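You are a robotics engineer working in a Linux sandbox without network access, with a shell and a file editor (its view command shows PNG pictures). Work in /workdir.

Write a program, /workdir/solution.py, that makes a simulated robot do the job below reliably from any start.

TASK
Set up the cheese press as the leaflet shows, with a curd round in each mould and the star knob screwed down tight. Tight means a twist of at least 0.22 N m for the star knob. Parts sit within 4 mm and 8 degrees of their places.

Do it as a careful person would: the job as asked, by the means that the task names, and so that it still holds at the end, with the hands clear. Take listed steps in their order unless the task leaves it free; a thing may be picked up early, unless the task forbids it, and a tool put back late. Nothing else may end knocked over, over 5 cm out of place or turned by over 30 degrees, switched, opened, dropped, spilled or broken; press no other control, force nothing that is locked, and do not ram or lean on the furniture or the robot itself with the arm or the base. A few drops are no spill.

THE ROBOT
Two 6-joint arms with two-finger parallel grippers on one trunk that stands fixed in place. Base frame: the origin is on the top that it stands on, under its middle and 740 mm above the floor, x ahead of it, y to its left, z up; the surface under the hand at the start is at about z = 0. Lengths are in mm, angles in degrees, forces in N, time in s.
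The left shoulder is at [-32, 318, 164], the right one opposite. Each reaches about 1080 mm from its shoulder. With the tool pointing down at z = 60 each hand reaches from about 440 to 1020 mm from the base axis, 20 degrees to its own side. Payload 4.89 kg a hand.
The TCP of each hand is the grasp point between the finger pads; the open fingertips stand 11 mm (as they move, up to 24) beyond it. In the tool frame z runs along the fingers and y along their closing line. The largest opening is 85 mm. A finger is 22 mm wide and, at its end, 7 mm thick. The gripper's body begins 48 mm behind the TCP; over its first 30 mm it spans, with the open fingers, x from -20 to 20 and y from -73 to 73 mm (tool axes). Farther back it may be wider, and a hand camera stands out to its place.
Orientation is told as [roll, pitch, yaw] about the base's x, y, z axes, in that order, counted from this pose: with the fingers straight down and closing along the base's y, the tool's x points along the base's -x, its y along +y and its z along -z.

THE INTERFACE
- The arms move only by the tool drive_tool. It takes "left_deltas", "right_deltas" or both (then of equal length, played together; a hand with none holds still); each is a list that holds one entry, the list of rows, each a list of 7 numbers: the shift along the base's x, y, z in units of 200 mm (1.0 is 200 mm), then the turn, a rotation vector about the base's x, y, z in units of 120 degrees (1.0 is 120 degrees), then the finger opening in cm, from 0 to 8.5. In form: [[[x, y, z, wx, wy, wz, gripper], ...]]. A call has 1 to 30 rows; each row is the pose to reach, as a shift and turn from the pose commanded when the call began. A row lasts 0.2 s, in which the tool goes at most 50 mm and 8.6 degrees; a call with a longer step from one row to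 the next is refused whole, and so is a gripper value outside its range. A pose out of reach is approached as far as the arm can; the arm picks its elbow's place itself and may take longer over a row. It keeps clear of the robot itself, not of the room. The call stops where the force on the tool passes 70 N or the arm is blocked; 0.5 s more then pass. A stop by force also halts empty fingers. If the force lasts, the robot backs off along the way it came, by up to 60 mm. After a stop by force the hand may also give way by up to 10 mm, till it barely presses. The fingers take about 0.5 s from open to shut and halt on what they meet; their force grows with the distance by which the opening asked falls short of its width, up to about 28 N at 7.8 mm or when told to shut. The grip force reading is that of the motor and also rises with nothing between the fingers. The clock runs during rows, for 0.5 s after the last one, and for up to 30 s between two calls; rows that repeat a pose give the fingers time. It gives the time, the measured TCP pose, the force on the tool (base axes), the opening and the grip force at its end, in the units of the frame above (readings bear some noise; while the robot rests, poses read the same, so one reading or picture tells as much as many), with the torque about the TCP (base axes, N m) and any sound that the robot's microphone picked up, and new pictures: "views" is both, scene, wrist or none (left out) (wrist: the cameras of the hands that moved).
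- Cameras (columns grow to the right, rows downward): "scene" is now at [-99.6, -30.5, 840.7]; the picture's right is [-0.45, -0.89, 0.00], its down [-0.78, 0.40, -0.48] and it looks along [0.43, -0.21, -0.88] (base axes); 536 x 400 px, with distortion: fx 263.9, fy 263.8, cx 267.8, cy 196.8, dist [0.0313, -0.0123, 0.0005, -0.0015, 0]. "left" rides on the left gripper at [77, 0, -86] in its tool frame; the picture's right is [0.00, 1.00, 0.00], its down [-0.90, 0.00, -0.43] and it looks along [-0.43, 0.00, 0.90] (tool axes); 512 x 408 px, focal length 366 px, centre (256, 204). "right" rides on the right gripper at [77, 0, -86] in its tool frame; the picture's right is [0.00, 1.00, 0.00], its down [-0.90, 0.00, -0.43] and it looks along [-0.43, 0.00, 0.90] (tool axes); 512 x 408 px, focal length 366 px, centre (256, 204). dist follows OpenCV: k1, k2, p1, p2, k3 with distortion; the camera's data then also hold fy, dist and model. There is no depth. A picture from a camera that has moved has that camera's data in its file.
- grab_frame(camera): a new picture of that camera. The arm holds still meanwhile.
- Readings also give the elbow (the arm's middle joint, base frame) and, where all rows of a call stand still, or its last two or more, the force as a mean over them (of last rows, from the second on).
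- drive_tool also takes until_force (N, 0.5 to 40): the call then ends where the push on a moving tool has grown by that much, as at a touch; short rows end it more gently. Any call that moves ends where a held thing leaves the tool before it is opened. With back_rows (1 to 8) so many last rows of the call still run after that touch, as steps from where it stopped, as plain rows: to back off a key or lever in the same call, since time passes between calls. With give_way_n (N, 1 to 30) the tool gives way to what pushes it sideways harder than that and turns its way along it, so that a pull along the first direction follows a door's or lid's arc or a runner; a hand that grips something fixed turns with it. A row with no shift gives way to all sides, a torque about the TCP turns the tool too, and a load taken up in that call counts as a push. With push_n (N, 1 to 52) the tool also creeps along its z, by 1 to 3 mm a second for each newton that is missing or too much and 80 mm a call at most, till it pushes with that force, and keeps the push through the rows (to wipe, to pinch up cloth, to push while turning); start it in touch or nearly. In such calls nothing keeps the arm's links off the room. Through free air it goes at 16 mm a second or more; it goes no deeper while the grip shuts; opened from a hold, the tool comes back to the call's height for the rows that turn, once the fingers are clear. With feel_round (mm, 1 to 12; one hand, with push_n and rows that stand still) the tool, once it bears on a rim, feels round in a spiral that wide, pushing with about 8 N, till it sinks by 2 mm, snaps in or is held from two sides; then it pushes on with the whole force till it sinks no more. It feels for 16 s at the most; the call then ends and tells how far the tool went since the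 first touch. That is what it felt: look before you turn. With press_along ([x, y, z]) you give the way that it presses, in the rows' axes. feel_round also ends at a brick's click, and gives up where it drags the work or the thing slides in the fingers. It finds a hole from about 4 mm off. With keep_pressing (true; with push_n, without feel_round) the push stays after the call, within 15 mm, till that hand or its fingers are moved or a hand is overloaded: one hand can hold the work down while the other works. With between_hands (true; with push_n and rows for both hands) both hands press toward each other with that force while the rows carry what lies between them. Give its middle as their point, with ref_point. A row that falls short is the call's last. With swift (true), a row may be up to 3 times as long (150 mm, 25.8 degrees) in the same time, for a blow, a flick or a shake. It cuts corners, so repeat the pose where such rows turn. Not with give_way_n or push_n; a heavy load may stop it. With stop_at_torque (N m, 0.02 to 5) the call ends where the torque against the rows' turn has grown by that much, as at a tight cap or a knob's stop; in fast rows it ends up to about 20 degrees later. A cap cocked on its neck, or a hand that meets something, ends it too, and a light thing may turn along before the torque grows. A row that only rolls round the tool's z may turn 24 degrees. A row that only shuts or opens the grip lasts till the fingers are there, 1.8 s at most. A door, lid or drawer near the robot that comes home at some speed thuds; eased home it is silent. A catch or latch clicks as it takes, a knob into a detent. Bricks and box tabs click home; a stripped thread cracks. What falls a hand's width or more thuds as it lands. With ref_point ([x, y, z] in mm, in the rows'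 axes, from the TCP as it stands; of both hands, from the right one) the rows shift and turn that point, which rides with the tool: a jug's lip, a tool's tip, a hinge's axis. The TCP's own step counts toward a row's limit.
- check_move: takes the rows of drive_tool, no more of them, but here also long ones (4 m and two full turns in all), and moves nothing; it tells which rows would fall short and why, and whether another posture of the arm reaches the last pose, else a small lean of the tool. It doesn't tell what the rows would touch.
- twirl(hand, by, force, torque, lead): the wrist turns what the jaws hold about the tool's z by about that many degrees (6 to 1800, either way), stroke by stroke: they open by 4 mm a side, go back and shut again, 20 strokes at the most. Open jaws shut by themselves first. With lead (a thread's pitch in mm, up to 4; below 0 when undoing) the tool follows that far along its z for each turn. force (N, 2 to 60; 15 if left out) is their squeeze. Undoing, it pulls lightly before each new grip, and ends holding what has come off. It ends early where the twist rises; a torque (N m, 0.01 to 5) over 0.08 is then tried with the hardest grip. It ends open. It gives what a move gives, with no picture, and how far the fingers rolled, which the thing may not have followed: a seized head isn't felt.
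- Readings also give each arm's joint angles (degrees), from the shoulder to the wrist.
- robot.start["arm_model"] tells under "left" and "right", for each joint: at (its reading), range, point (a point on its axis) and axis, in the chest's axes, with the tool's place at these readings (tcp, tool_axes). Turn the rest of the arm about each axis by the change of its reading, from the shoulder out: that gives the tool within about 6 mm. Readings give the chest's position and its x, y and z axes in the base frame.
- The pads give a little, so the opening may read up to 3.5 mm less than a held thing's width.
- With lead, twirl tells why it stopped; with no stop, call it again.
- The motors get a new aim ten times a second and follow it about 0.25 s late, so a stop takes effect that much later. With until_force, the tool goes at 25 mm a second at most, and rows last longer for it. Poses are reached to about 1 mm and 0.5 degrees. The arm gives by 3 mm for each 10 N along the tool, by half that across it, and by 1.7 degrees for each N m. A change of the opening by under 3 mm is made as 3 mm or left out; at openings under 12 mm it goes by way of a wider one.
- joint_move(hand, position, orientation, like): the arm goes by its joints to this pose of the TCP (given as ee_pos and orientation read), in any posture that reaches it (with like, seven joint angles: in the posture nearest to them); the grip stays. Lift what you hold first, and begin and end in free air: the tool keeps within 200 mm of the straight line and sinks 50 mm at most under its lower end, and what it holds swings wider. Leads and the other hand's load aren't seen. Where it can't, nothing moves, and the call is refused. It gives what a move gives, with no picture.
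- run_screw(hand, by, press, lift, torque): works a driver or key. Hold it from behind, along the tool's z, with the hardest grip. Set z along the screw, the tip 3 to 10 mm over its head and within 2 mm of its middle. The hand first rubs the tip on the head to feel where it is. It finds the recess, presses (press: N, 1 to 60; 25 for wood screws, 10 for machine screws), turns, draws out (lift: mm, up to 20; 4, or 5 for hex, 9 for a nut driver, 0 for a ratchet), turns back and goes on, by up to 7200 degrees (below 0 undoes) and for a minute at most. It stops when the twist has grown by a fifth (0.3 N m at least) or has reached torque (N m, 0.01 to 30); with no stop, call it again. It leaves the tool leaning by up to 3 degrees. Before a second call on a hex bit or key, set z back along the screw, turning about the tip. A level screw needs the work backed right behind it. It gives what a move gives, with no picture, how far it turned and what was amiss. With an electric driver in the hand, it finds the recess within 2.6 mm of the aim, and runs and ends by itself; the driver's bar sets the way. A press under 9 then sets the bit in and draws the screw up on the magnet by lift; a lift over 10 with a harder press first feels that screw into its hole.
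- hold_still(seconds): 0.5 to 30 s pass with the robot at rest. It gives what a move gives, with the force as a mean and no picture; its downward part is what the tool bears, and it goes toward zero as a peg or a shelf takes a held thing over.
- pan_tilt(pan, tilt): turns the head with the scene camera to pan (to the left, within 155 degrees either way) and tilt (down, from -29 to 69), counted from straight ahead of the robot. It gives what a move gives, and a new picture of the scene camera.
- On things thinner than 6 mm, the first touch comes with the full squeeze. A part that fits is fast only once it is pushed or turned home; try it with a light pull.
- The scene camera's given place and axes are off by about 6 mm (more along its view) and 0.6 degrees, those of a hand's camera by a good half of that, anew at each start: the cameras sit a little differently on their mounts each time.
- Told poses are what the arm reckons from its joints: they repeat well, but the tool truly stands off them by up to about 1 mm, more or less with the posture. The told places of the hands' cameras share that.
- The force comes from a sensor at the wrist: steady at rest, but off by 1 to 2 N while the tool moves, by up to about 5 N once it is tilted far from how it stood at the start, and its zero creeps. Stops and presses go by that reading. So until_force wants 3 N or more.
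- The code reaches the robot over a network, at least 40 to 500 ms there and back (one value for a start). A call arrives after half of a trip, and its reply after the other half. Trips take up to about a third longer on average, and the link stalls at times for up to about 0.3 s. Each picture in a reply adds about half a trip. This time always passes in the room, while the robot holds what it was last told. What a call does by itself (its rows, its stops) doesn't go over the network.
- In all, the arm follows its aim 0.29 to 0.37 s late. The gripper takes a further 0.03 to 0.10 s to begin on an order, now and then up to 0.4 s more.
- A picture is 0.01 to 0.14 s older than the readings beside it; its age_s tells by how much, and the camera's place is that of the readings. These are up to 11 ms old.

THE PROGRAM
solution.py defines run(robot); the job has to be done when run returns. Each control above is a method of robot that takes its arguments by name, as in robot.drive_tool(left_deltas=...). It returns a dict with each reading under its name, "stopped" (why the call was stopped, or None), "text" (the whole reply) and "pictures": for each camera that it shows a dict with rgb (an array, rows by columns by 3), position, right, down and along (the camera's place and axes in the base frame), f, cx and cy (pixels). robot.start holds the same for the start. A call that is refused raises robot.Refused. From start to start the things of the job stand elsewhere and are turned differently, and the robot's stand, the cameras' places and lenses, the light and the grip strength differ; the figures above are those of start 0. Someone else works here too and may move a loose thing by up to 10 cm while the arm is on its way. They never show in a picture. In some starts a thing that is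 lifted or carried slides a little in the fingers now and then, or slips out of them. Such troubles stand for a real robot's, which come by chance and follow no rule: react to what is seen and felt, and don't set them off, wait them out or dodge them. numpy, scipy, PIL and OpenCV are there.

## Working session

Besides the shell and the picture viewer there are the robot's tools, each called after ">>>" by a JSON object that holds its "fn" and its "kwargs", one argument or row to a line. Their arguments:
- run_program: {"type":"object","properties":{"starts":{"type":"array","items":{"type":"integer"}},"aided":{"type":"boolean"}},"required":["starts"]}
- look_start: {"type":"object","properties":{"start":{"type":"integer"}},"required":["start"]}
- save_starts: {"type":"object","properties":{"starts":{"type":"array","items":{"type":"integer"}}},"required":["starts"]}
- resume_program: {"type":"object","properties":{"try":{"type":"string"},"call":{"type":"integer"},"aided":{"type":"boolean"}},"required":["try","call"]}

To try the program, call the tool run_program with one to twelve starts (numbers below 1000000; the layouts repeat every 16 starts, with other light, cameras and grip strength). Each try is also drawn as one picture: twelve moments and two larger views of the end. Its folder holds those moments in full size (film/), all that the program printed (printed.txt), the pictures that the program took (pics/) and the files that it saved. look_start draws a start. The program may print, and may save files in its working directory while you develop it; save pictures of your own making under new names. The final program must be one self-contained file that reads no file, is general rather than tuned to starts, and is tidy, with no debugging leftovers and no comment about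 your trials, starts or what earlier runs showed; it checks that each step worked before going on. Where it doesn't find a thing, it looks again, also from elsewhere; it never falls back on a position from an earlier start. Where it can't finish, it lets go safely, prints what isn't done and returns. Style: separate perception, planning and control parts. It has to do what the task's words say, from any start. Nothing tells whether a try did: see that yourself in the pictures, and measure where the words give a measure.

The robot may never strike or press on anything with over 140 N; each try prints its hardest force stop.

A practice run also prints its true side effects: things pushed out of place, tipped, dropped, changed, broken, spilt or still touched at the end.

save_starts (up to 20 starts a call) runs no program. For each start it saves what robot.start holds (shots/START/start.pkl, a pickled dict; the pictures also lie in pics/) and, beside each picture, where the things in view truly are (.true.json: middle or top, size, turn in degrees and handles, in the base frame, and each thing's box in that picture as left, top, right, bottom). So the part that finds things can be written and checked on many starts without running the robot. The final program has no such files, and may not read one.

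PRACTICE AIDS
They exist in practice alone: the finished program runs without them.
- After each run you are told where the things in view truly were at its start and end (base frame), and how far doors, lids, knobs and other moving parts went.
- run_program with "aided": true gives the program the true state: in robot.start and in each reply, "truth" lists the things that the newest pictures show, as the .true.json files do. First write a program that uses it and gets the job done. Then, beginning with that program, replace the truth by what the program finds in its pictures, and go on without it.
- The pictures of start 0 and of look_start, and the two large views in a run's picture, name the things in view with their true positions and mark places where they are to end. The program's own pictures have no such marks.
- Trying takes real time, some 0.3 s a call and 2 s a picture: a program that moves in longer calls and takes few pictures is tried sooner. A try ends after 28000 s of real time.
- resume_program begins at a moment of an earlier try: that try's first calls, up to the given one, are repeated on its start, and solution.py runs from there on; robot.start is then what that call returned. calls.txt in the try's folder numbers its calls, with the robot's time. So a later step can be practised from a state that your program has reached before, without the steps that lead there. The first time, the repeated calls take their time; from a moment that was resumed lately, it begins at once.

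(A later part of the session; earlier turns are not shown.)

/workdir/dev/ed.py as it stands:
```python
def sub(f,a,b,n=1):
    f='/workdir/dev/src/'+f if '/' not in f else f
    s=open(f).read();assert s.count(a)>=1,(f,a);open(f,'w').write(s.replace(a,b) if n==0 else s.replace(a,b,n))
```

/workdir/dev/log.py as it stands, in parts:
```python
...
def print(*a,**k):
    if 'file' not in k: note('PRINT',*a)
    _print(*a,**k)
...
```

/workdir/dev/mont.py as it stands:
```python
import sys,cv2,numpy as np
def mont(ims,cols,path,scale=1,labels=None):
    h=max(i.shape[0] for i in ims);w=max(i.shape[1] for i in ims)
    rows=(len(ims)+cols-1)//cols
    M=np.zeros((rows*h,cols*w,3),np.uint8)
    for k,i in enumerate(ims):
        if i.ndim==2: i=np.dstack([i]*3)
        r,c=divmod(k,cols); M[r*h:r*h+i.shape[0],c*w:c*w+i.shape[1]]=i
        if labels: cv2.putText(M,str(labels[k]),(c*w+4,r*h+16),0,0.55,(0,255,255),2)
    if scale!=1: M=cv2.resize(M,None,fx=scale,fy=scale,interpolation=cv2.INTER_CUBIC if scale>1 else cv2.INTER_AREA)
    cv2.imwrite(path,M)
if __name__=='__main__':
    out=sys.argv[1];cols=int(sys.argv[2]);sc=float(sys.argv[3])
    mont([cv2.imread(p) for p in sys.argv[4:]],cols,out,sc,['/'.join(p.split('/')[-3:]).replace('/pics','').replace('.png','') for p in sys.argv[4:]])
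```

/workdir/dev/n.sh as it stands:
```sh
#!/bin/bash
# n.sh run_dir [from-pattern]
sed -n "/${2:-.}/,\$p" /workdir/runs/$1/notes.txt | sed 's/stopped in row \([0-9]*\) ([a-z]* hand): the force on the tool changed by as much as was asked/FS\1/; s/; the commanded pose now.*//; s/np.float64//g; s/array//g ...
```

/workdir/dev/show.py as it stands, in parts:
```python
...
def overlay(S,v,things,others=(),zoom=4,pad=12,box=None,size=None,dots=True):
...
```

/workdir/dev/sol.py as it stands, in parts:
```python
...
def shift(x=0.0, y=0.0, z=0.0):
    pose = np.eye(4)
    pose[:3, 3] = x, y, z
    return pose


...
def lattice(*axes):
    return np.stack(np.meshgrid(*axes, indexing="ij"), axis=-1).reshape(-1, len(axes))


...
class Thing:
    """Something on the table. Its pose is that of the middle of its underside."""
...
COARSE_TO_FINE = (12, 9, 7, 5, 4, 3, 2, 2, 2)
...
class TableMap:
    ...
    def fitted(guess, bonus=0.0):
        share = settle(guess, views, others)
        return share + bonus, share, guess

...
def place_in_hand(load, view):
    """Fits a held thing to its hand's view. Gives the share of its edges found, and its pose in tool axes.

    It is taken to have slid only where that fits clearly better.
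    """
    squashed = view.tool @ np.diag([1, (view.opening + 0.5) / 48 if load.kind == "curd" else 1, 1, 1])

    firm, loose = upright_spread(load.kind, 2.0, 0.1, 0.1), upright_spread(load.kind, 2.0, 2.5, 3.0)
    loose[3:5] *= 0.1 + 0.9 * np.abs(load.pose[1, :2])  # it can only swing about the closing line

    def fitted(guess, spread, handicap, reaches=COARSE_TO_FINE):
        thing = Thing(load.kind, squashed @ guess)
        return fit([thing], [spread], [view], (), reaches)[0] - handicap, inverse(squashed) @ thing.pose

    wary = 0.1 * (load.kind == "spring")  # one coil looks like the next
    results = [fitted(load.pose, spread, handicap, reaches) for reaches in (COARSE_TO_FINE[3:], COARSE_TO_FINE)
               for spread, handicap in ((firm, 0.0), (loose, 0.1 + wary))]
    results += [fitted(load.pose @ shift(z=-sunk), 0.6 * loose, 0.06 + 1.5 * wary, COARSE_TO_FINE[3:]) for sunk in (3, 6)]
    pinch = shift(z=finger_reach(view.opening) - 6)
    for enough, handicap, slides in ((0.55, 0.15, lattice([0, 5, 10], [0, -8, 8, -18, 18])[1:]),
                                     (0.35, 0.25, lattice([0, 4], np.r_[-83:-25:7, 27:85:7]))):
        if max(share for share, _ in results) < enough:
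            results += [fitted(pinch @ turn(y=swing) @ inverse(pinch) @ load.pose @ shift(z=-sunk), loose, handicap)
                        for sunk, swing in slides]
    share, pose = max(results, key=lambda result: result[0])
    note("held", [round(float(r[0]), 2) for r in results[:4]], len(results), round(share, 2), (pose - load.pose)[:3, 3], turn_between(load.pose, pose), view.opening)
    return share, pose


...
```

```bash
cd /workdir/dev; ./n.sh 041_start40 "STEP washer" 170 | head -60; ./n.sh 041_start41 "STEP knob" 170 | head -20
```

```text
308@681 STEP washer
308@681 plan washer right 0 0 30 63
310@685 locate washer [[0.87, 0.87]]
310@685 hover washer 3.0 [524.8 -255.8 0.5] 0.0
313@691 down 0.86 [-0. 0.5 -0.3]
314@693 grip {} z 26.3 F [-0.4, 0.1, 0.5] T [-0.01, -0.04, 0.03] w 27.6 28.4 
315@695 play {} z 101.0 F [0.1, -0.2, -0.7] T [0.03, 0.04, 0.0] w 18.3 0.0 stopped in row 6 (right hand): the held thing left the tool; the commanded pose is now the meas
315@695 PRINT Setback: the right arm was stopped: stopped in row 6 (right hand): the held thing left the tool; the commanded pose is now the measured one.
317@696 held [0.04, -0.07, 0.03, -0.05] 54 0.04 [0.1 -0.7 0. ] [-0. 0. -0.] 18.3
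318@698 grip {} z 117.3 F [0.2, 0.0, -0.3] T [0.0, 0.03, 0.0] w 36.4 0.1 
318@698 PRINT Setback: the washer has slipped out of the fingers.
322@704 locate washer [[0.91, 0.91]]
322@704 find 150.0 right 2 []
322@704 plan washer right 0 0 30 65
324@707 locate washer [[0.92, 0.92]]
324@707 hover washer 0.6 [532.8 -255.6 -0.2] 0.0
327@713 down 0.86 [-0.4 0.4 -0.1]
328@715 grip {} z 25.0 F [0.4, 0.2, 0.1] T [0.01, 0.05, 0.01] w 28.0 28.9 
329@717 play {} z 117.2 F [0.1, 0.2, -0.9] T [-0.01, 0.03, -0.02] w 18.3 0.0 stopped in row 6 (right hand): the held thing left the tool; the commanded pose is now the me
329@717 PRINT Setback: the right arm was stopped: stopped in row 6 (right hand): the held thing left the tool; the commanded pose is now the measured one.
331@718 held [0.04, -0.06, 0.04, -0.06] 54 0.04 [-0.3 -1.9 -0. ] [-0. -0. -0.] 18.3
332@721 grip {} z 117.0 F [0.1, 0.1, -0.7] T [0.0, 0.03, -0.02] w 36.4 0.0 
332@721 PRINT Setback: the washer has slipped out of the fingers.
336@726 locate washer [[0.94, 0.94]]
336@726 find 150.0 right 2 []
336@726 plan washer right 0 0 30 65
338@730 locate washer [[0.93, 0.93]]
338@730 hover washer 0.7 [541.6 -235.9 -0.3] 0.0
341@736 down 0.85 [-0.3 0.4 -0. ]
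342@737 grip {} z 25.0 F [-0.1, 0.3, 0.3] T [-0.01, -0.06, 0.03] w 27.6 28.8 
343@739 play {} z 85.2 F [-0.1, 0.0, -0.5] T [-0.01, -0.01, 0.0] w 18.3 0.1 stopped in row 5 (right hand): the held thing left the tool; the commanded pose is now the mea
343@739 PRINT Setback: the right arm was stopped: stopped in row 5 (right hand): the held thing left the tool; the commanded pose is now the measured one.
345@740 held [0.09, -0.01, 0.08, -0.0] 54 0.09 [0.3 -1.4 -0. ] [-0. -0. -0.] 18.3
346@742 grip {} z 117.2 F [-0.4, 0.2, -0.3] T [-0.02, -0.05, -0.01] w 36.4 0.0 
346@742 PRINT Setback: the washer has slipped out of the fingers.
350@748 locate washer [[0.94, 0.94]]
350@748 find 150.0 right 2 []
350@748 plan washer right 0 0 30 65
352@752 locate washer [[0.91, 0.91]]
352@752 hover washer 0.9 [543.1 -232.3 -0.1] 0.0
355@758 down 0.82 [-0.6 0.1 0.1]
356@760 grip {} z 25.7 F [-0.4, 0.1, 0.6] T [0.01, -0.03, 0.02] w 27.6 28.8 
358@762 held [0.86, 0.75, 0.86, 0.76] 4 0.86 [-0.6 0.5 -0. ] [-0. 0. 0.] 27.6
360@766 held [0.86, 0.78, 0.86, 0.78] 4 0.86 [-0.1 -0.3 -0. ] [-0. -0. -0.] 27.6
360@766 guides [0.82] [([-0.1, -0.2, 0.2])]
363@769 held [0.87, 0.77, 0.87, 0.77] 4 0.87 [0. -0.1 -0. ] [0. 0. 0.] 27.6
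365@773 lowered 13.5 0.0
366@774 lowered 10.0 0.3
367@778 lowered 0.0 0.1
368@779 grip {} z 184.5 F [0.0, 0.2, -0.1] T [-0.04, 0.02, 0.01] w 36.8 0.1 
370@780 placed 1 0.86 [0.3 -0.1 0.3] [-0.3 0. 0. ] [0.77]
370@780 STEP knob
370@780 plan knob left 0 0 28 65
370@780 rest right [0. -5. 40. 35. 90. -120.] -82
373@791 locate knob [[0.86, 0.86]]
373@791 hover knob 1.9 [268.4 -306.4 0. ] 0.0
376@797 down 0.71 [-0.4 -0.1 0.5]
377@799 grip {} z 25.5 F [-1.1, 0.3, -0.6] T [-0.04, -0.13, -0.02] w 45.2 31.8 
379@801 held [0.75, 0.67, 0.74, 0.7] 4 0.75 [-1. -0.1 -0. ] [0. 0. -0.4] 45.2
381@805 held [0.79, 0.72, 0.8, 0.73] 4 0.8 [-0.4 -0.1 -0. ] [0. 0. -0.] 45.2
331@680 STEP knob
337@697 locate knob [[0.77, 0.77]]
337@697 PRINT Setback: no hand can take the knob as it was seen.
337@697 plan knob right 0 0 11 71
339@700 locate knob [[0.83, 0.83]]
339@700 hover knob 0.8 [570.4 -325.1 7. ] 2.0
342@706 down 0.82 [-0.2 -0.5 1.2]
343@708 grip {} z 33.4 F [0.0, -0.7, 0.4] T [0.11, 0.06, 0.01] w 45.6 24.9 
345@710 held [0.71, 0.68, 0.71, 0.67] 4 0.71 [-0.5 0.5 -0.1] [-0. -0. 0.5] 45.6
347@713 held [0.69, 0.66, 0.69, 0.67] 4 0.69 [-0.3 -0. -0.1] [-0. -0. 0.1] 45.6
347@713 guides [0.78] [([-0.2, -0.3, 0.1])]
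350@716 held [0.71, 0.67, 0.7, 0.66] 4 0.71 [0.2 0.4 -0.1] [-0. -0. -0.] 45.6
352@720 lowered 8.0 1.1
353@722 lowered 8.0 1.1
354@742 twirl {'hand': 'right', 'by': 360, 'force': 25, 'torque': 0.35, 'lead': 1.5} [271.4, -223.0, 200.2] [-0.2, -0.4, -89.5] ['fingers rolled: 360.0', 'strokes: 3']
356@809 twirl {'hand': 'right', 'by': 1800, 'force': 25, 'torque': 0.35, 'lead': 1.5} [271.3, -223.4, 196.9] [-0.5, 0.7, -139.3] ['fingers rolled: 950.0', 'strokes: 6']
358@878 twirl {'hand': 'right', 'by': 1800, 'force': 25, 'torque': 0.35, 'lead': 1.5} [271.2, -223.1, 194.9] [0.3, 0.0, -139.0] ['fingers rolled: 900.0', 'strokes: 6']
360@905 twirl {'hand': 'right', 'by': 1800, 'force': 25, 'torque': 0.35, 'lead': 1.5} [271.1, -223.5, 195.5] [0.4, 0.1, 53.4] ['fingers rolled: 36.0', 'strokes: 2', 'stop
362@921 twirl {'hand': 'right', 'by': 1800, 'force': 25, 'torque': 0.35, 'lead': 1.5} [270.9, -223.2, 196.1] [-0.2, 0.1, 24.4] ['fingers rolled: 25.0', 'strokes: 2', 'sto
363@922 grip {} z 196.1 F [-0.3, -1.2, -0.1] T [0.17, -0.06, 0.01] w 67.2 0.0 
```

```bash
cd /workdir/dev; export OMP_NUM_THREADS=1 OPENBLAS_NUM_THREADS=1; cat > t28.py <<'E'
"""t28.py run:n ... : in-hand fit overlay after the fit (chain from the take)"""
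import sol as S,numpy as np,data,sys,show
from sol import *
from mont import mont
np.set_printoptions(precision=1,suppress=True,linewidth=200)
last=[];S.note=lambda *a:last.append(a);ims=[]
for a in sys.argv[1:]:
    run,n=a.split(':');n=int(n)
    for v in data.load(S,f'/workdir/runs/{run}/log.pkl',lambda l:l['n']==n):
        load=Thing(*v.log['load'][v.cam]);share,pose=place_in_hand(load,v);print(a,last[-1])
        t=Thing(load.kind,v.tool@pose);ims.append(show.overlay(S,v,[t],[t],size=480,pad=25))
mont(ims,3,'../view/a.png',1.0)
E
python3 t28.py 037_start37:135 037_start37:137 037_start37:141 041_start46:107 041_start47:130 037_start36:108
```

```text
037_start37:135 ('held', [0.38, 0.44, 0.59, 0.45], 6, np.float64(0.59), array([ 0.2, -1.2,  0. ]), array([-0.,  0., -0.]), 57.1)
037_start37:137 ('held', [0.41, 0.31, 0.41, 0.26], 20, np.float64(0.41), array([ 0.2, -0.7,  0.1]), array([0., 0., 0.]), 57.1)
037_start37:141 ('held', [0.52, 0.43, 0.53, 0.44], 20, np.float64(0.53), array([-0. , -0.6, -0.1]), array([0., 0., 0.]), 57.1)
041_start46:107 ('held', [0.34, 0.27, 0.45, 0.42], 20, np.float64(0.45), array([0.8, 1.7, 0. ]), array([-0.1, -0. , -0. ]), 57.4)
041_start47:130 ('held', [0.42, 0.37, 0.33, 0.36], 20, np.float64(0.43), array([-0.5,  0.6,  1.9]), array([ 0.1, -0.1,  0. ]), 57.3)
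037_start36:108 ('held', [0.47, 0.37, 0.49, 0.44], 6, np.float64(0.64), array([2.5, 0.7, 0.9]), array([ 0.1,  0. , -0. ]), 57.5)
```

View /workdir/view/a.png

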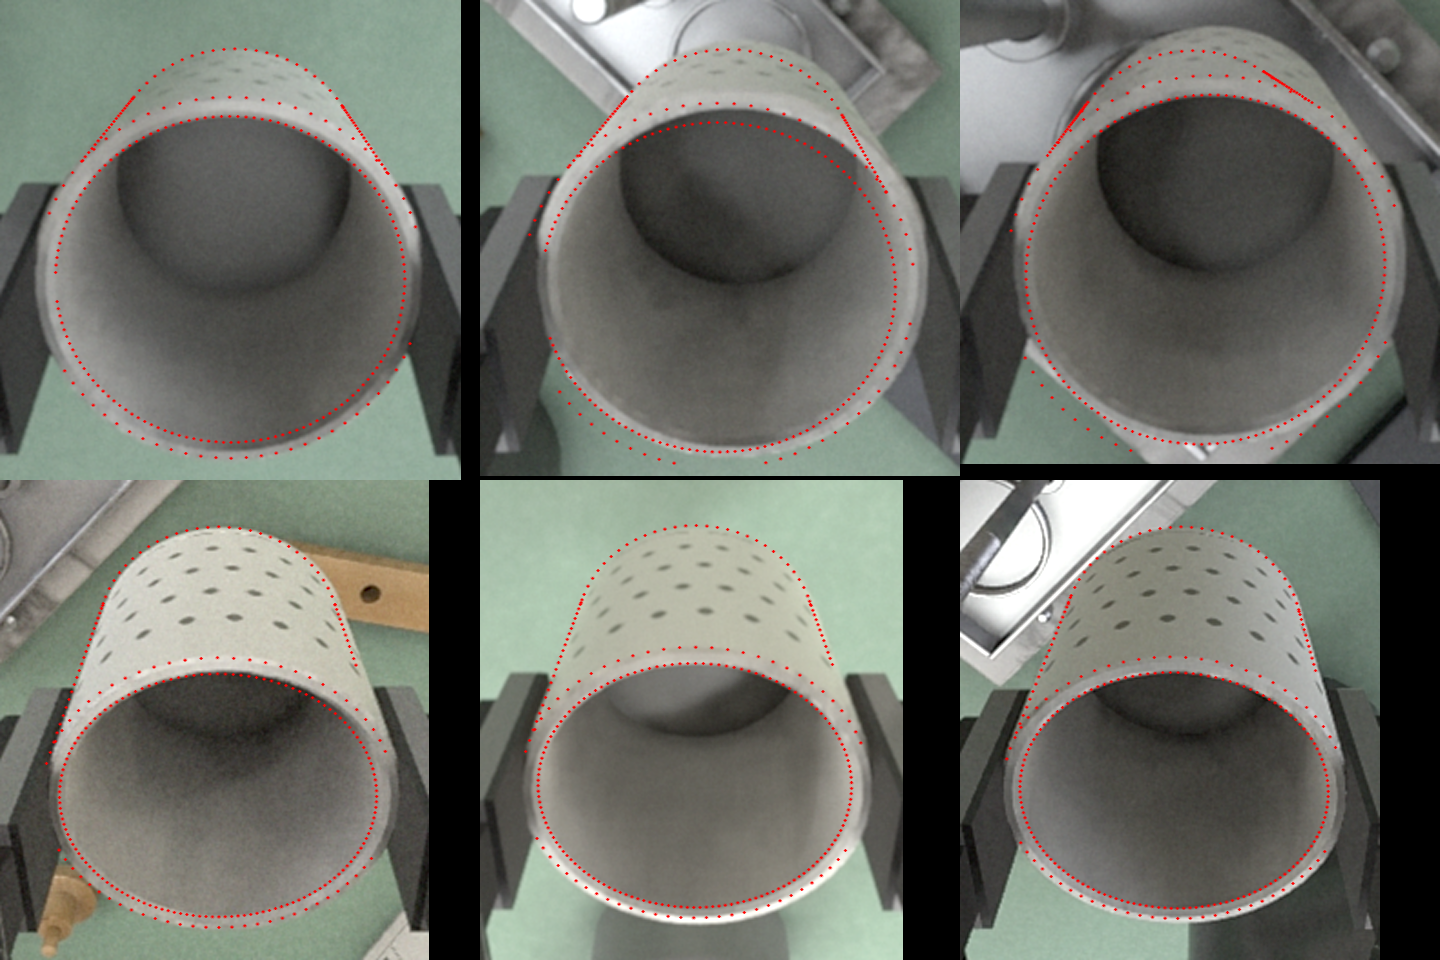

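```bash
cd /workdir/dev; export OMP_NUM_THREADS=1 OPENBLAS_NUM_THREADS=1; python3 - <<'E'
from ed import sub
sub('src/16_stock.py','''    results += [fitted(load.pose @ shift(z=-sunk), 0.6 * loose, 0.06 + 1.5 * wary, COARSE_TO_FINE[3:]) for sunk in (3, 6)]
''','''    shifts = lattice([0, -3, 3], [0, -2, 2], [0, 3, 6])[1:]
    results += [fitted(shift(x, y) @ load.pose @ shift(z=-sunk), 0.6 * loose, 0.06 + 1.5 * wary, COARSE_TO_FINE[3:])
                for x, y, sunk in (shifts if max(share for share, _ in results) < 0.65 else shifts[:2])]
''')
E
python3 build.py -o sol.py; time python3 t28.py 037_start37:135 037_start37:137 037_start37:141 041_start46:107 041_start47:130 037_start36:108
(timeout 500 python3 t23.py 041_start40 041_start34 041_start41 041_start43 041_start44 041_start45 041_start46 041_start47 > /tmp/a.txt 2>&1 &); timeout 500 python3 t23.py 037_start32 037_start33 037_start35 037_start36 037_start37 037_start38 037_start39 037_start42 | grep -v " pan \| curd "; sleep 8; cat /tmp/a.txt | grep -v " pan \| curd "
```

```text
037_start37:135 ('held', [0.38, 0.44, 0.59, 0.45], 30, np.float64(0.59), array([ 0.2, -1.2,  0. ]), array([-0.,  0., -0.]), 57.1)
037_start37:137 ('held', [0.41, 0.31, 0.41, 0.26], 44, np.float64(0.5), array([2.5, 1.5, 0.2]), array([0. , 0.1, 0. ]), 57.1)
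037_start37:141 ('held', [0.52, 0.43, 0.53, 0.44], 44, np.float64(0.53), array([-0. , -0.6, -0.1]), array([0., 0., 0.]), 57.1)
041_start46:107 ('held', [0.34, 0.27, 0.45, 0.42], 30, np.float64(0.56), array([0.7, 2.2, 0.1]), array([-0. , -0.5, -0. ]), 57.4)
041_start47:130 ('held', [0.42, 0.37, 0.33, 0.36], 30, np.float64(0.55), array([-0.6,  1.3,  1.9]), array([-0.1, -0.1,  0. ]), 57.3)
037_start36:108 ('held', [0.47, 0.37, 0.49, 0.44], 30, np.float64(0.65), array([2.6, 1.1, 0.7]), array([-0.1,  0. ,  0. ]), 57.5)
037_start32 305 1 knob  0.66 [0.62, 0.66, 0.61, 0.64] [0.6 0.3 1. ] [-0.1  3.5  0.3] 45.2
037_start33 144 2 mould  0.63 [0.62, 0.51, 0.6, 0.55] [ 0.2 -0.7  1.6] [-0.   0.2 -0. ] 58.0
037_start33 303 1 bar  0.72 [0.64, 0.72, 0.68, 0.72] [ 0.1 -0.8 -1.2] [-0.  -0.1  0.3] 34.0
037_start35 357 1 washer  0.83 [0.77, 0.82, 0.77, 0.83] [ 0.9  0.5 -0.8] [ 0.1  3.4 -0. ] 27.5
037_start35 377 1 knob  0.74 [0.73, 0.74, 0.72, 0.74] [-0.3  0.1  0.7] [ 0.   1.2 -0.3] 45.2
037_start36 108 2 mould  0.65 [0.47, 0.37, 0.49, 0.44] [2.6 1.1 0.7] [-0.1  0.   0. ] 57.5
037_start36 136 2 mould  0.79 [0.34, 0.26, 0.79, 0.42] [-2.7  0.5 -0. ] [ 0. -0. -0.] 57.5
037_start36 274 4 bar  0.80 [0.39, 0.48, 0.4, 0.76] [0.2 0.1 4. ] [ 0.  -1.  -0.1] 34.0
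037_start37 105 2 mould  0.63 [0.38, 0.33, 0.57, 0.51] [ 0.6 -1.5  1. ] [ 0.1  0.2 -0. ] 57.1
037_start37 137 2 mould  0.50 [0.41, 0.31, 0.41, 0.26] [2.5 1.5 0.2] [0.  0.1 0. ] 57.1
037_start37 165 8 mould  0.61 [0.46, 0.54, 0.46, 0.61] [-3.  -0.  -0.7] [-0.2 -2.9 -0.1] 57.1
037_start38 318 1 washer  0.80 [0.76, 0.8, 0.8, 0.8] [ 1.6  0.2 -2.3] [-0.   2.8  0. ] 27.9
037_start39 108 2 mould  0.76 [0.28, 0.28, 0.76, 0.68] [-2.6  0.1 -0. ] [ 0. -0. -0.] 58.0
291 {'pan': [0.54, 0.73], 'mould': [0.6, 0.71], 'curd': [0.34, 0.71], 'follower': [0.59, 0.68], 'bar': [0.8, 0.84], 'spring': [0.64, 0.75], 'washer': [0.82, 0.89], 'knob': [0.66, 0.73]}
041_start40 101 2 mould  0.70 [0.29, 0.24, 0.58, 0.5] [ 0.9 -1.4  4.8] [ 0.1  0.2 -0. ] 57.3
041_start40 111 5 mould  0.62 [0.61, 0.62, 0.61, 0.62] [ 0.1 -0.3 -0.9] [-0.1 -0.7  0. ] 57.3
041_start40 142 2 mould  0.65 [0.56, 0.46, 0.55, 0.5] [0.2 0.5 1.2] [ 0.1 -0.   0. ] 57.5
041_start34 129 3 mould  0.64 [0.37, 0.31, 0.44, 0.51] [0.3 0.1 6. ] [-0.   0.3  0. ] 57.2
041_start41 135 2 mould  0.72 [0.29, 0.41, 0.72, 0.64] [-2.9  0.2  0.1] [0.  0.1 0. ] 57.9
041_start43 199 1 follower  0.65 [0.58, 0.65, 0.59, 0.65] [-0.  -1.3 -0.2] [ 0.6  1.3 -0. ] 23.8
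041_start43 218 1 follower  0.68 [0.63, 0.57, 0.65, 0.62] [ 0.2 -1.2 -1.1] [0.1 0.1 0. ] 24.1
041_start45 236 2 follower  0.65 [0.41, 0.37, 0.6, 0.57] [0.8 0.1 1.6] [ 0.1 -0.4  0. ] 23.4
041_start45 258 3 follower  0.71 [0.69, 0.71, 0.69, 0.71] [-0.2 -0.3 -1.4] [-0.1 -0.4 -0. ] 23.4
041_start45 282 4 bar  0.70 [0.5, 0.63, 0.49, 0.64] [0.7 0.1 2.5] [-0.  -0.   0.2] 33.9
041_start45 350 1 knob  0.66 [0.6, 0.62, 0.59, 0.63] [-2.5  0.8  0.7] [-0.1 -2.8  0.8] 45.5
041_start46 107 2 mould  0.56 [0.34, 0.27, 0.45, 0.42] [0.7 2.2 0.1] [-0.  -0.5 -0. ] 57.4
041_start47 130 1 mould  0.55 [0.42, 0.37, 0.33, 0.36] [-0.6  1.3  1.9] [-0.1 -0.1  0. ] 57.3
281 {'pan': [0.66, 0.75], 'mould': [0.59, 0.71], 'curd': [0.54, 0.68], 'follower': [0.58, 0.68], 'bar': [0.73, 0.84], 'spring': [0.63, 0.72], 'washer': [0.84, 0.89], 'knob': [0.69, 0.72]}
real	0m5.652s
user	0m5.175s
sys	0m0.139s
```

View /workdir/view/a.png

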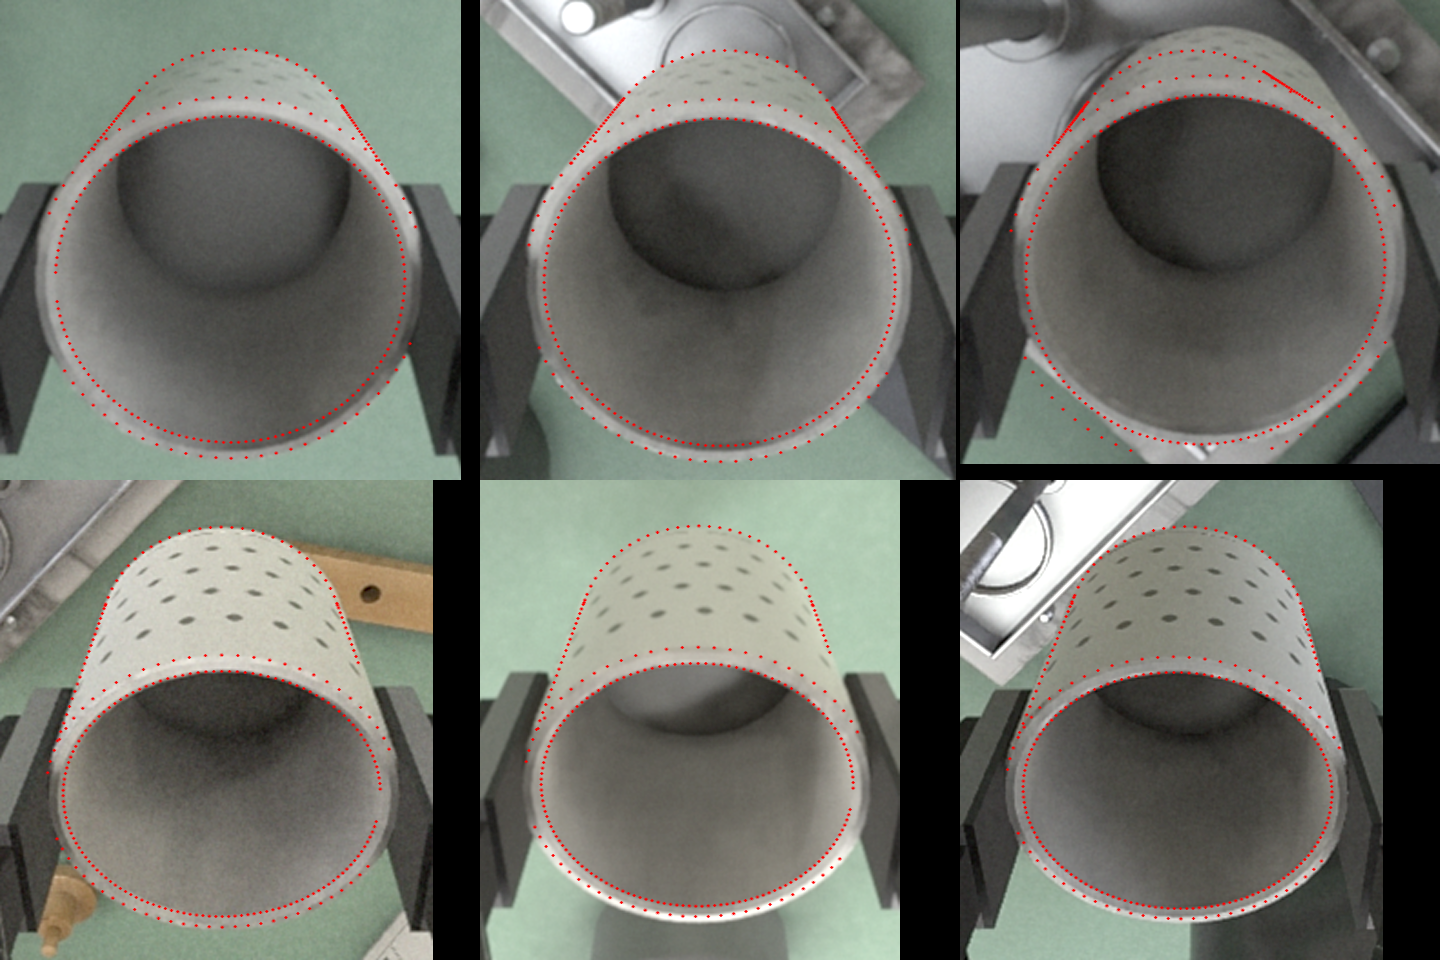

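```bash
cd /workdir/dev; ./n.sh 041_start45 "STEP pan" 200 | head -16; ./n.sh 041_start47 . 220 | head -12
```

```text
76@213 STEP pan
76@213 plan pan left 0 0 30 60
78@217 locate pan [[0.9, 0.9]]
78@217 hover pan 3.6 [7.2 -224.9 -0.4] 0.0
80@225 PRINT Setback: the hand was stopped on its way to the pan.
81@227 plan pan left 0 0 30 61
84@234 locate pan [[0.88, 0.88]]
84@234 hover pan 1.8 [5.6 -224.2 -0.4] 0.0
87@242 down 0.82 [0. 0.7 1.2]
88@243 grip {} z 29.1 F [1.1, 0.8, 0.7] T [-0.12, 0.24, -0.08] w 2.8 33.3 
90@245 held [0.71, 0.67, 0.75, 0.71] 4 0.75 [0.5 -0. -0.1] [0. 0.1 0.6] 2.8
92@251 held [0.53, 0.42, 0.52, 0.59] 4 0.59 [-0.4 -0.4 -1.3] [0.2 0.2 -0.2] 2.8
92@251 guides [0.84] [([-0.7, 0.1, 0. ])]
95@255 held [0.72, 0.66, 0.72, 0.62] 4 0.72 [-0.2 0.1 0.1] [-0. -0. 0.] 2.8
97@259 lowered 147.0 -0.5
98@266 lowered 10.0 0.4
19@40 text: ['left hand out of reach, approached as far as the arm can: row 14 (row 14: the arm would meet the other arm; short by 44.0 mm and 3.0 degrees)']
19@40 fell short left [59.4 -2.2 75.4 83.6 69.7 122.8] [-42.8 -25.6 110.5 85.1 90. -42.8] [50.2 42.4 41.3 103.4 74.3 143. ]
20@42 text: ['left hand out of reach, approached as far as the arm can: row 1 (row 1: the arm would meet the other arm; short by 17.0 mm and 2.0 degrees)']
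20@42 fell short left [59.4 -2.2 75.5 83.6 69.7 122.8] [-42.8 -25.6 110.5 85.1 90. -42.8] [50.2 42.4 41.3 103.4 74.3 143. ]
21@43 text: ['left hand out of reach, approached as far as the arm can: row 1 (row 1: the arm would meet the other arm; short by 17.0 mm and 2.0 degrees)']
21@43 fell short left [59.4 -2.2 75.5 83.6 69.7 122.8] [-42.8 -25.6 110.5 85.1 90. -42.8] [50.2 42.4 41.3 103.4 74.3 143. ]
21@43 PRINT A viewpoint was left out: the left arm did not get through.
22@44 text: ['left hand out of reach, approached as far as the arm can: row 1 (row 1: the arm would meet the other arm; short by 17.0 mm and 1.0 degrees)']
22@44 fell short left [59.4 -2.2 75.5 83.6 69.7 122.8] [-42.8 -25.6 110.5 85.1 90. -42.8] [57.9 43.7 33.9 76.6 65. 87.7]
23@45 text: ['left hand out of reach, approached as far as the arm can: row 1 (row 1: the arm would meet the other arm; short by 18.0 mm and 3.0 degrees)']
23@45 fell short left [59.4 -2.2 75.5 83.6 69.7 122.8] [-42.8 -25.6 110.5 85.1 90. -42.8] [57.9 43.7 33.9 76.6 65. 87.7]
46@96 rest left [0. -5. 40. 35. 90. -92.5] -77
```

```bash
cd /workdir/dev; cat log.py | head -70; grep -n "^7[89]@\|^8[01]@" ../runs/041_start45/notes.txt | cut -c1-330; cat src/20_kin.py src/25_room.py
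```

```text
import pickle,time,traceback,sys
np.set_printoptions(precision=1,suppress=True,linewidth=220)
LOG=[];STATE={}
def note(*a):
    with open('notes.txt','a') as f: print(STATE.get('t'),*[round(float(x),2) if isinstance(x,(float,np.floating)) else x for x in a],file=f)
_call=Arms.call
def _logged_call(self,control,**arguments):
    STATE['n']=STATE.get('n',0)+1
    o=_call(self,control,**arguments);STATE['t']=f"{STATE['n']}@{o['time_s']:.0f}"
    fr=[f.name for f in traceback.extract_stack()[:-1]]
    if control in('grab_frame','pan_tilt'):
        cam=arguments.get('camera','scene');job=STATE.get('job');room=getattr(job,'room',None);mover=getattr(job,'mover',None)
        tag=[f for f in fr if f not in('look','look_round','<listcomp>')][-1]
        LOG.append(dict(tag=tag,n=STATE['n'],mount=self.optics[cam].mount,reading={k:o[k] for k in o if k not in('pictures','text','arm_model')},
            picture={cam:dict(o['pictures'][cam],rgb=cv2.imencode('.png',o['pictures'][cam]['rgb'])[1])},
            things=[(t.kind,t.pose.copy()) for t in room.things] if room else [],load={h:(l.kind,l.pose.copy()) for h,l in mover.load.items() if l} if mover else {}))
    elif control!='drive_tool': h=arguments.get('hand','right');note('   ',control,arguments,o[h+'_ee_pos'],o[h+'_orientation'],[l for l in o['text'].split('\n') if l and not l.startswith(('time_s','left_','right_','chest','head','truth'))])
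    else:
        h='left' if 'left_deltas' in arguments else 'right';opt={k:v for k,v in arguments.items() if 'deltas' not in k}
        if opt or o['stopped'] or 'grip' in fr[-3:] or o.get('sound'):
            note('      ',fr[-2],opt,'z',o[h+'_ee_pos'][2],'F',o[h+'_wrist_force'],'T',o[h+'_wrist_torque'],'w',o[h+'_grip_width'],o[h+'_grasp_force'],o['stopped'] or '',o.get('sound') or '')
        extra=[l for l in o['text'].split('\n') if l and not l.startswith(('time_s','left_','right_','chest','head','truth')) and 'joints allow' not in l and 'hardest press' not in l]
        if extra and (not o['stopped'] or 'feel_round' in opt): note('      text:',extra)
    return o
Arms.call=_logged_call
_init=Job.__init__
def _job_init(self,robot): STATE['job']=self;_init(self,robot)
Job.__init__=_job_init
_step=Job.step
def _job_step(self,kind,*a,**k):
    r=self.room;p=self.press
    STATE.setdefault('snaps',{})[STATE['n']]=dict(edges=r.edges,things=[(t.kind,t.pose.copy()) for t in r.things],clutter=list(r.clutter),bare=r.bare_cells,height=r.travel_height,
        parts={k:r.things.index(t) for k,t in p.parts.items()},opening=dict(self.arms.opening),
        optics={c:(o.camera_in_tool,vars(o.lens),o.mount,list(o.tables)) for c,o in self.arms.optics.items()})
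    note('STEP',kind)
    return _step(self,kind,*a,**k)
Job.step=_job_step
_do=Job.do
def _job_do(self):
    try: _do(self)
    except Trouble: raise
    except Exception: note(traceback.format_exc());print('CRASH');raise
Job.do=_job_do
_print=print
def print(*a,**k):
    if 'file' not in k: note('PRINT',*a)
    _print(*a,**k)
_run=run
def run(robot):
    try: _run(robot)
    except Exception: note(traceback.format_exc());raise
    finally: pickle.dump(LOG,open('log.pkl','wb'));pickle.dump(STATE.get('snaps'),open('snaps.pkl','wb'))
4:78@217 locate pan [[0.9, 0.9]]
5:78@217 hover pan 3.6 [   7.2 -224.9   -0.4] 0.0
6:80@225        feel {'until_force': 5.0} z 42.8 F [0.8, 0.2, 0.2] T [-0.04, 0.11, 0.01] w 7.3 0.0 stopped in row 25 (left hand): the force on the tool changed by as much as was asked; the commanded pose now lies on the row's line, as far along as the tool got 
7:80@225 PRINT Setback: the hand was stopped on its way to the pan.
8:81@227 plan pan left 0 0 30 61
# =============================================================================
# PLANNING: arm kinematics and clearances
# =============================================================================

FOOT = {"left": np.array([60.0, 420.0, 164.0]), "right": np.array([60.0, -420.0, 164.0])}
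SIDE = {"left": -1.0, "right": 1.0}
UPPER_ARM, FOREARM, WRIST_ASIDE, WRIST_AHEAD, WRIST_TO_TCP = 425.0, 392.0, 134.0, 100.0, 242.1
JOINT_LOW = np.array([-167.0, -92.0, 8.0, -63.0, 15.0, -172.0])
JOINT_HIGH = np.array([167.0, 109.0, 162.5, 270.0, 165.0, 172.0])


def arm_skeleton(hand, joints):
    """Joint centres, link directions and the tool pose for rows of six joint angles."""
    q = np.radians(np.atleast_2d(joints))
    side = SIDE[hand]
    cos, sin = np.cos(q[:, :1] * side), np.sin(q[:, :1] * side)
    ahead = np.hstack([cos, sin, 0 * cos])
    aside = side * np.hstack([-sin, cos, 0 * cos])
    lean, bend = q[:, 1:2], q[:, 1:2] + q[:, 2:3]
    pitch = bend - q[:, 3:4]
    elbow = FOOT[hand] + UPPER_ARM * (ahead * np.sin(lean) + UP * np.cos(lean))
    wrist = elbow + FOREARM * (ahead * np.sin(bend) + UP * np.cos(bend))
    out = ahead * np.cos(pitch) - UP * np.sin(pitch)
    back = ahead * np.sin(pitch) + UP * np.cos(pitch)
    z = aside * np.cos(q[:, 4:5]) - back * np.sin(q[:, 4:5])
    roll = side * q[:, 5:6]
    x = -out * np.cos(roll) - np.cross(z, out) * np.sin(roll)
    knuckle = wrist + WRIST_ASIDE * aside + WRIST_AHEAD * out
    tool = np.tile(np.eye(4), (len(q), 1, 1))
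    tool[:, :3, :] = np.stack([x, np.cross(z, x), z, knuckle + WRIST_TO_TCP * z], axis=-1)
    return SimpleNamespace(aside=aside, elbow=elbow, wrist=wrist, out=out, knuckle=knuckle, tool=tool)


def tool_poses(hand, joints):
    return arm_skeleton(hand, joints).tool


def joint_angles(hand, tools):
    """Elbow-up joint angles for tool poses; rows of NaN where a pose is out of reach."""
    tools = np.reshape(tools, (-1, 4, 4))
    side = SIDE[hand]
    x, z = tools[:, :3, 0], tools[:, :3, 2]
    knuckle = tools[:, :3, 3] - WRIST_TO_TCP * z - FOOT[hand]
    with np.errstate(invalid="ignore", divide="ignore"):
        heading = np.arctan2(knuckle[:, 1], knuckle[:, 0])
        heading -= side * np.arcsin(WRIST_ASIDE / np.hypot(knuckle[:, 0], knuckle[:, 1]))
        ahead = np.stack([np.cos(heading), np.sin(heading), 0 * heading], axis=1)
        aside = side * np.cross(UP, ahead)
        swing = np.arccos(np.clip(dot(z, aside), -1, 1))
        pitch = np.arctan2(-dot(z, ahead), -z[:, 2])
        out = ahead * np.cos(pitch)[:, None] - UP * np.sin(pitch)[:, None]
        wrist = knuckle - WRIST_AHEAD * out
        reach, height = dot(wrist, ahead), wrist[:, 2]
        elbow = np.arccos((reach ** 2 + height ** 2 - UPPER_ARM ** 2 - FOREARM ** 2) / (2 * UPPER_ARM * FOREARM))
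        lean = np.arctan2(reach, height) - np.arctan2(FOREARM * np.sin(elbow), UPPER_ARM + FOREARM * np.cos(elbow))
        roll = np.arctan2(-dot(x, np.cross(z, out)), -dot(x, out))
        q = np.degrees(np.stack([side * heading, lean, elbow, lean + elbow - pitch, swing, side * roll], axis=1))
        q[:, 0] = wrapped(q[:, 0])
        q[~within_limits(q, 0.0)] = np.nan
    return q


def within_limits(joints, spare=3.0):
    return ((joints >= JOINT_LOW + spare) & (joints <= JOINT_HIGH - spare)).all(axis=-1)


def arm_capsules(hand, joints, opening=WIDE_OPEN, load=None):
    """Both ends and the radii of capsules round an arm: seven for its links, then those of its hand and load."""
    s = arm_skeleton(hand, joints)
    foot = np.broadcast_to(FOOT[hand], s.elbow.shape)
    links = [(foot - 140 * UP, foot + 20 * UP, 66),
             (foot + 38 * s.aside, foot + 158 * s.aside, 61),
             (foot + 138 * s.aside, s.elbow + 138 * s.aside, 52),
             (s.elbow + 27 * s.aside, s.elbow + 150 * s.aside, 58),
             (s.elbow + 7 * s.aside, s.wrist + 7 * s.aside, 40),
             (s.wrist - 13 * s.aside, s.wrist + 127 * s.aside, 41),
             (s.knuckle - 110 * s.out, s.knuckle + 10 * s.out, 41)]
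    half = opening / 2
    carried = [((0, 0, -262), (0, 0, -110), 42), ((0, -50, -70), (0, 50, -70), 24),
               ((0, -half - 12, -32), (0, half + 12, -32), 21), ((0, -half, 8), (0, half, 8), 16),
               ((35, 0, -116), (81, 0, -99), 21), ((-42, 0, -110), (-42, 0, -92), 22)]
    for one, other, radius in carried + ([load.capsule()] if load else []):
        links.append((moved(s.tool, np.array(one, float)), moved(s.tool, np.array(other, float)), radius))
    ones, others, radii = zip(*links)
    return np.stack(ones, axis=1), np.stack(others, axis=1), np.array(radii, float)


def segment_gaps(a0, a1, b0, b1):
    """Shortest distances between two sets of line segments."""
    u, v, w = a1 - a0, b1 - b0, a0 - b0
    uu, uv, vv, uw, vw = dot(u, u) + 1e-9, dot(u, v), dot(v, v) + 1e-9, dot(u, w), dot(v, w)
    s = np.clip((uv * vw - vv * uw) / (uu * vv - uv ** 2 + 1e-6), 0, 1)
    t = np.clip((uv * s + vw) / vv, 0, 1)
    s = np.clip((uv * t - uw) / uu, 0, 1)
    return np.linalg.norm(w + s[..., None] * u - t[..., None] * v, axis=-1)


def capsule_gaps(first, second):
    """Per row, the least gap between any capsule of the first set and any of the second."""
    (a0, a1, ra), (b0, b1, rb) = first, second
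    gaps = segment_gaps(a0[..., :, None, :], a1[..., :, None, :], b0[..., None, :, :], b1[..., None, :, :])
    return (gaps - ra[:, None] - rb[None, :]).min(axis=(-2, -1))


def some(capsules, which):
    return capsules[0][..., which, :], capsules[1][..., which, :], capsules[2][which]


def spheres(capsules):
    """Centres and radii of spheres that fill capsules."""
    ones, others, radii = capsules
    counts = np.ceil(np.linalg.norm(ones[0] - others[0], axis=-1) / (0.8 * radii)).astype(int) + 1
    which = np.repeat(np.arange(len(radii)), counts)
    shares = np.concatenate([np.linspace(0, 1, count) for count in counts])[:, None]
    return ones[:, which] + shares * (others - ones)[:, which], radii[which]


def body_gaps(hand, arm):
    """Per row, the least gap of an arm's capsules to each other and to the other arm's foot."""
    other_foot = some(arm_capsules(OTHER[hand], np.zeros(6)), slice(0, 1))
    return np.min([capsule_gaps(some(arm, slice(6, None)), some(arm, slice(0, 3))),
                   capsule_gaps(some(arm, slice(8, None)), some(arm, slice(4, 5))),
                   capsule_gaps(some(arm, slice(3, None)), other_foot)], axis=0)


def arm_gaps(hand, joints, other_arm):
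    """Per row of joints, the gap between that arm, less its foot, and the other arm in any of its postures."""
    ones, others, radii = some(arm_capsules(hand, joints), slice(1, None))
    return capsule_gaps((ones[:, None], others[:, None], radii), some(other_arm, slice(1, None))).min(axis=1)


HIGH_TRAVEL, LOW_TRAVEL = 290.0, 70.0


class Room:
    """What is known of the surroundings: the table's edges, the things on it and other clutter."""

    def __init__(self, edges):
        self.edges = edges
        self.things, self.mistakes = [], []
        self.clutter = [self.far_strip()]
        self.bare_cells = np.zeros((0, 2))
        self.travel_height = HIGH_TRAVEL

    def far_strip(self):
        """Points over the table's far side. Tall things are assumed there until the table has been mapped."""
        far = np.argmin(self.edges[:, 2] + np.roll(self.edges[:, 2], 2) - self.edges[:, 0])
        points = at_height(lattice(*[np.arange(-1300.0, 1301.0, 20.0)] * 2), CLUTTER_HEIGHT)
        insets = self.within_edges(points)
        return points[(insets.min(axis=1) > 0) & (insets[:, far] < 230)]

    def add(self, thing):
        """Enters a thing, in place of any clutter that it accounts for."""
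        self.things.append(thing)
        self.clutter = [heap for heap in self.clutter if np.linalg.norm((heap.mean(axis=0) - thing.middle)[:2]) > 40
                        or thing.kind == "leaflet"]

    def trust(self, thing):
        """How much a sighting counts, given how often such a thing turned out not to be at that place."""
        return 0.6 ** sum(mistake.kind == thing.kind and np.linalg.norm(mistake.middle - thing.middle) < 40
                          for mistake in self.mistakes)

    def all(self, kind):
        return [thing for thing in self.things if thing.kind == kind]

    def obstacles(self, without=()):
        points = [thing.points() for thing in self.things if thing not in without]
        return cKDTree(np.vstack([*points, *self.clutter, MAST_SKIN]))

    def within_edges(self, points):
        return self.edges[:, 2] - points[..., :2] @ self.edges[:, :2].T

    def wall_gaps(self, points):
        """A wall is assumed at each edge of the table; behind the robot it is assumed farther out."""
        return (self.within_edges(points) + 300 * (self.edges[:, 0] < -0.3)).min(axis=-1)

    def floor(self, points):
        """The least height for free travel; beyond the table there may be furniture."""
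        return np.where(self.within_edges(points).min(axis=-1) > -60, self.travel_height, HIGH_TRAVEL)


class Space:
    """Where one arm may go. Its methods give margins in mm; below zero a posture is ruled out."""

    def __init__(self, room, hand, without=(), other_joints=None):
        self.room, self.hand = room, hand
        self.obstacles = room.obstacles(without)
        self.other_arm = None if other_joints is None else arm_capsules(OTHER[hand], other_joints)

    def margins(self, arm, bulky, own_gap=22.0):
        """Margins of an arm's capsules, of which only the bulky ones are compared with things on the table."""
        centres, radii = spheres(some(arm, slice(1, None)))
        margins = [body_gaps(self.hand, arm) - own_gap, capsule_gaps(some(arm, slice(2, None)), MAST_CAPSULES) - 14,
                   (self.room.wall_gaps(centres) - radii).min(axis=1) - 35]
        if self.other_arm is not None:
            margins.append(capsule_gaps(some(arm, slice(1, None)), self.other_arm) - 32)
        centres, radii = spheres(some(arm, bulky))
        gaps = self.obstacles.query(centres, distance_upper_bound=120.0)[0] - radii
        margins += [gaps.min(axis=1) - 10, (centres[..., 2] - radii).min(axis=1) - 15]
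        return np.min(margins, axis=0).clip(None, 30)

    def travel_margins(self, joints, opening=WIDE_OPEN, load=None):
        """Margins for moving freely, well above the loose things."""
        joints = np.atleast_2d(joints)
        reachable = np.isfinite(joints).all(axis=1)
        arm = arm_capsules(self.hand, np.nan_to_num(joints), opening, load)
        ones, others, radii = some(arm, slice(4, None))
        heights = np.min([(ends[..., 2] - radii - self.room.floor(ends)).min(axis=1) for ends in (ones, others)], axis=0)
        return np.where(reachable, np.minimum(self.margins(arm, slice(1, None)), heights), -1e3)

    def way_margins(self, joints, opening, load=None):
        """Margins of straight ways, given as rows of postures, that lead from among the things up into free air."""
        arm = arm_capsules(self.hand, np.nan_to_num(joints).reshape(-1, 6))
        margins = self.margins(arm, slice(1, 7), own_gap=16.0).reshape(len(joints), -1).min(axis=1)
        return np.minimum(margins, 30 + 2 * self.travel_margins(joints[:, -1], opening, load).clip(None, 0))

    def hand_gap(self, tools, slabs):
        """The least gap, over some poses, between the hand's true shape and what it could come down on."""
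        corners = np.vstack([at_height(outline(slab, 50.0)[0], z) for slab in slabs for z in slab[5:7]])
        gap = 30.0
        for tool in tools:
            lowest = moved(tool, corners)[:, 2].min()
            near = self.obstacles.data[self.obstacles.query_ball_point(moved(tool, -85 * UP), 135.0)]
            near = moved(inverse(tool), near[near[:, 2] > lowest - 0.8])
            gap = slab_distance(near, slabs).min(initial=gap) if lowest > 0.5 else -1.0
            if gap < 0:
                break
        return gap

    def load_gap(self, tools, load):
        """The least gap, over some poses, between what the hand holds and anything else."""
        points = moved(tools[:, None], load.points())
        return min(30.0, self.obstacles.query(points, distance_upper_bound=30.0)[0].min())

    def thing_gap(self, thing):
        """The gap between a thing and anything else but what it stands on."""
        near = self.obstacles.data[self.obstacles.query_ball_point(thing.middle, 150.0)]
        near = near[near[:, 2] > thing.points()[:, 2].min() + 2]
        return slab_distance(moved(inverse(thing.pose), near), SHAPES[thing.kind]).min(initial=30.0)

    def route(self, start, goal, opening=WIDE_OPEN, load=None, caution=0.0):
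        """Postures to pass through in straight joint moves, from one posture to another, with a margin to spare."""
        ends = np.array([start, goal])
        slack = np.minimum(self.travel_margins(ends, opening, load) - caution, 0) - 1

        def free(one, other):
            joints = np.linspace(one, other, int(joint_distance(one, other) / 15) + 2)
            near_end = joint_distance(joints[:, None], ends) < 150
            return (self.travel_margins(joints, opening, load) >= caution + (near_end * slack).min(axis=1)).all()

        if free(start, goal):
            return ends
        random = np.random.default_rng()
        raised = [joint_angles(self.hand, shift(z=z) @ tool_poses(self.hand, ends)) for z in (50, 100, 170, 250)]
        for count, spread, headings in ((80, 1.0, 0), (0, 0.0, 2), (0, 0.0, 5), (150, 1.5, 3), (400, 2.5, 5)):
            nodes = start + random.uniform(-0.1, 1.1, (count, 1)) * (goal - start)
            folds = folded(np.linspace(start[0], goal[0], headings), np.linspace(start[5], goal[5], min(headings, 3)))
            nodes = np.vstack([nodes + spread * random.normal(size=(count, 4)) @ DETOURS, folds, *raised])
            nodes = nodes[within_limits(nodes, 0.0)]
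            nodes = np.vstack([ends, nodes[self.travel_margins(nodes, opening, load) > caution + 4]])
            chain = shortest_chain(nodes, free, patience=100 + 60 * headings)
            if chain is not None:
                return nodes[chain]
        raise Trouble(f"there is no free way for the {self.hand} arm")


FOLDS = ((0, 90), (-12, 100), (-22, 62), (-24, 90), (-35, 115), (-5, 40))
DETOURS = np.array([[25.0, 0, 0, 0, 0, 0], [0, 16, 0, 16, 0, 0], [0, 0, 18, 18, 0, 0], [0, 0, 0, 0, 0, 40]])


def folded(headings, rolls):
    """Postures with the hand drawn in and high, pointing down."""
    return np.reshape([[heading, lean, bend, lean + bend, 90.0, roll]
                       for heading in headings for roll in rolls for lean, bend in FOLDS], (-1, 6))


def joint_distance(one, other):
    """Roughly how far, in mm, some part of the arm goes between two postures."""
    return np.linalg.norm((one - other) * (13.0, 13.0, 10.0, 6.0, 5.0, 3.0), axis=-1)


def shortest_chain(nodes, free, patience):
    """Indices of a short chain of free steps from the first node to the second; steps are checked on demand."""
    lengths = joint_distance(nodes[:, None], nodes) + 60
    checked = set()
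    for _ in range(patience):
        before = dijkstra(lengths, indices=0, return_predecessors=True)[1]
        chain = [1]
        while chain[0] > 0:
            chain.insert(0, before[chain[0]])
        if chain[0] < 0:
            return None
        steps = [step for step in zip(chain, chain[1:]) if step not in checked]
        for one, other in steps:
            if not free(nodes[one], nodes[other]):
                lengths[one, other] = lengths[other, one] = 0
                break
            checked.add((one, other))
        else:
            return chain
    return None
```

```bash
cd /workdir/dev; cat build.py; python3 build.py log.py; rm -rf /tmp/src_043; cp -r src /tmp/src_043; du -sh ../runs; df -h /workdir | tail -1
```

```text
"""build.py [extra files...] : joins dev/src/*.py (and extras) into solution.py ; with -o path to write elsewhere"""
import glob,sys
a=sys.argv[1:];out='/workdir/solution.py'
if '-o' in a: i=a.index('-o');out=a[i+1];del a[i:i+2]
parts=[open(f).read().strip('\n') for f in sorted(glob.glob('/workdir/dev/src/*.py'))+a]
open(out,'w').write('\n\n\n'.join(parts)+'\n')
3.2G	../runs
/dev/vda        252G  4.7G   77G   6% /
```

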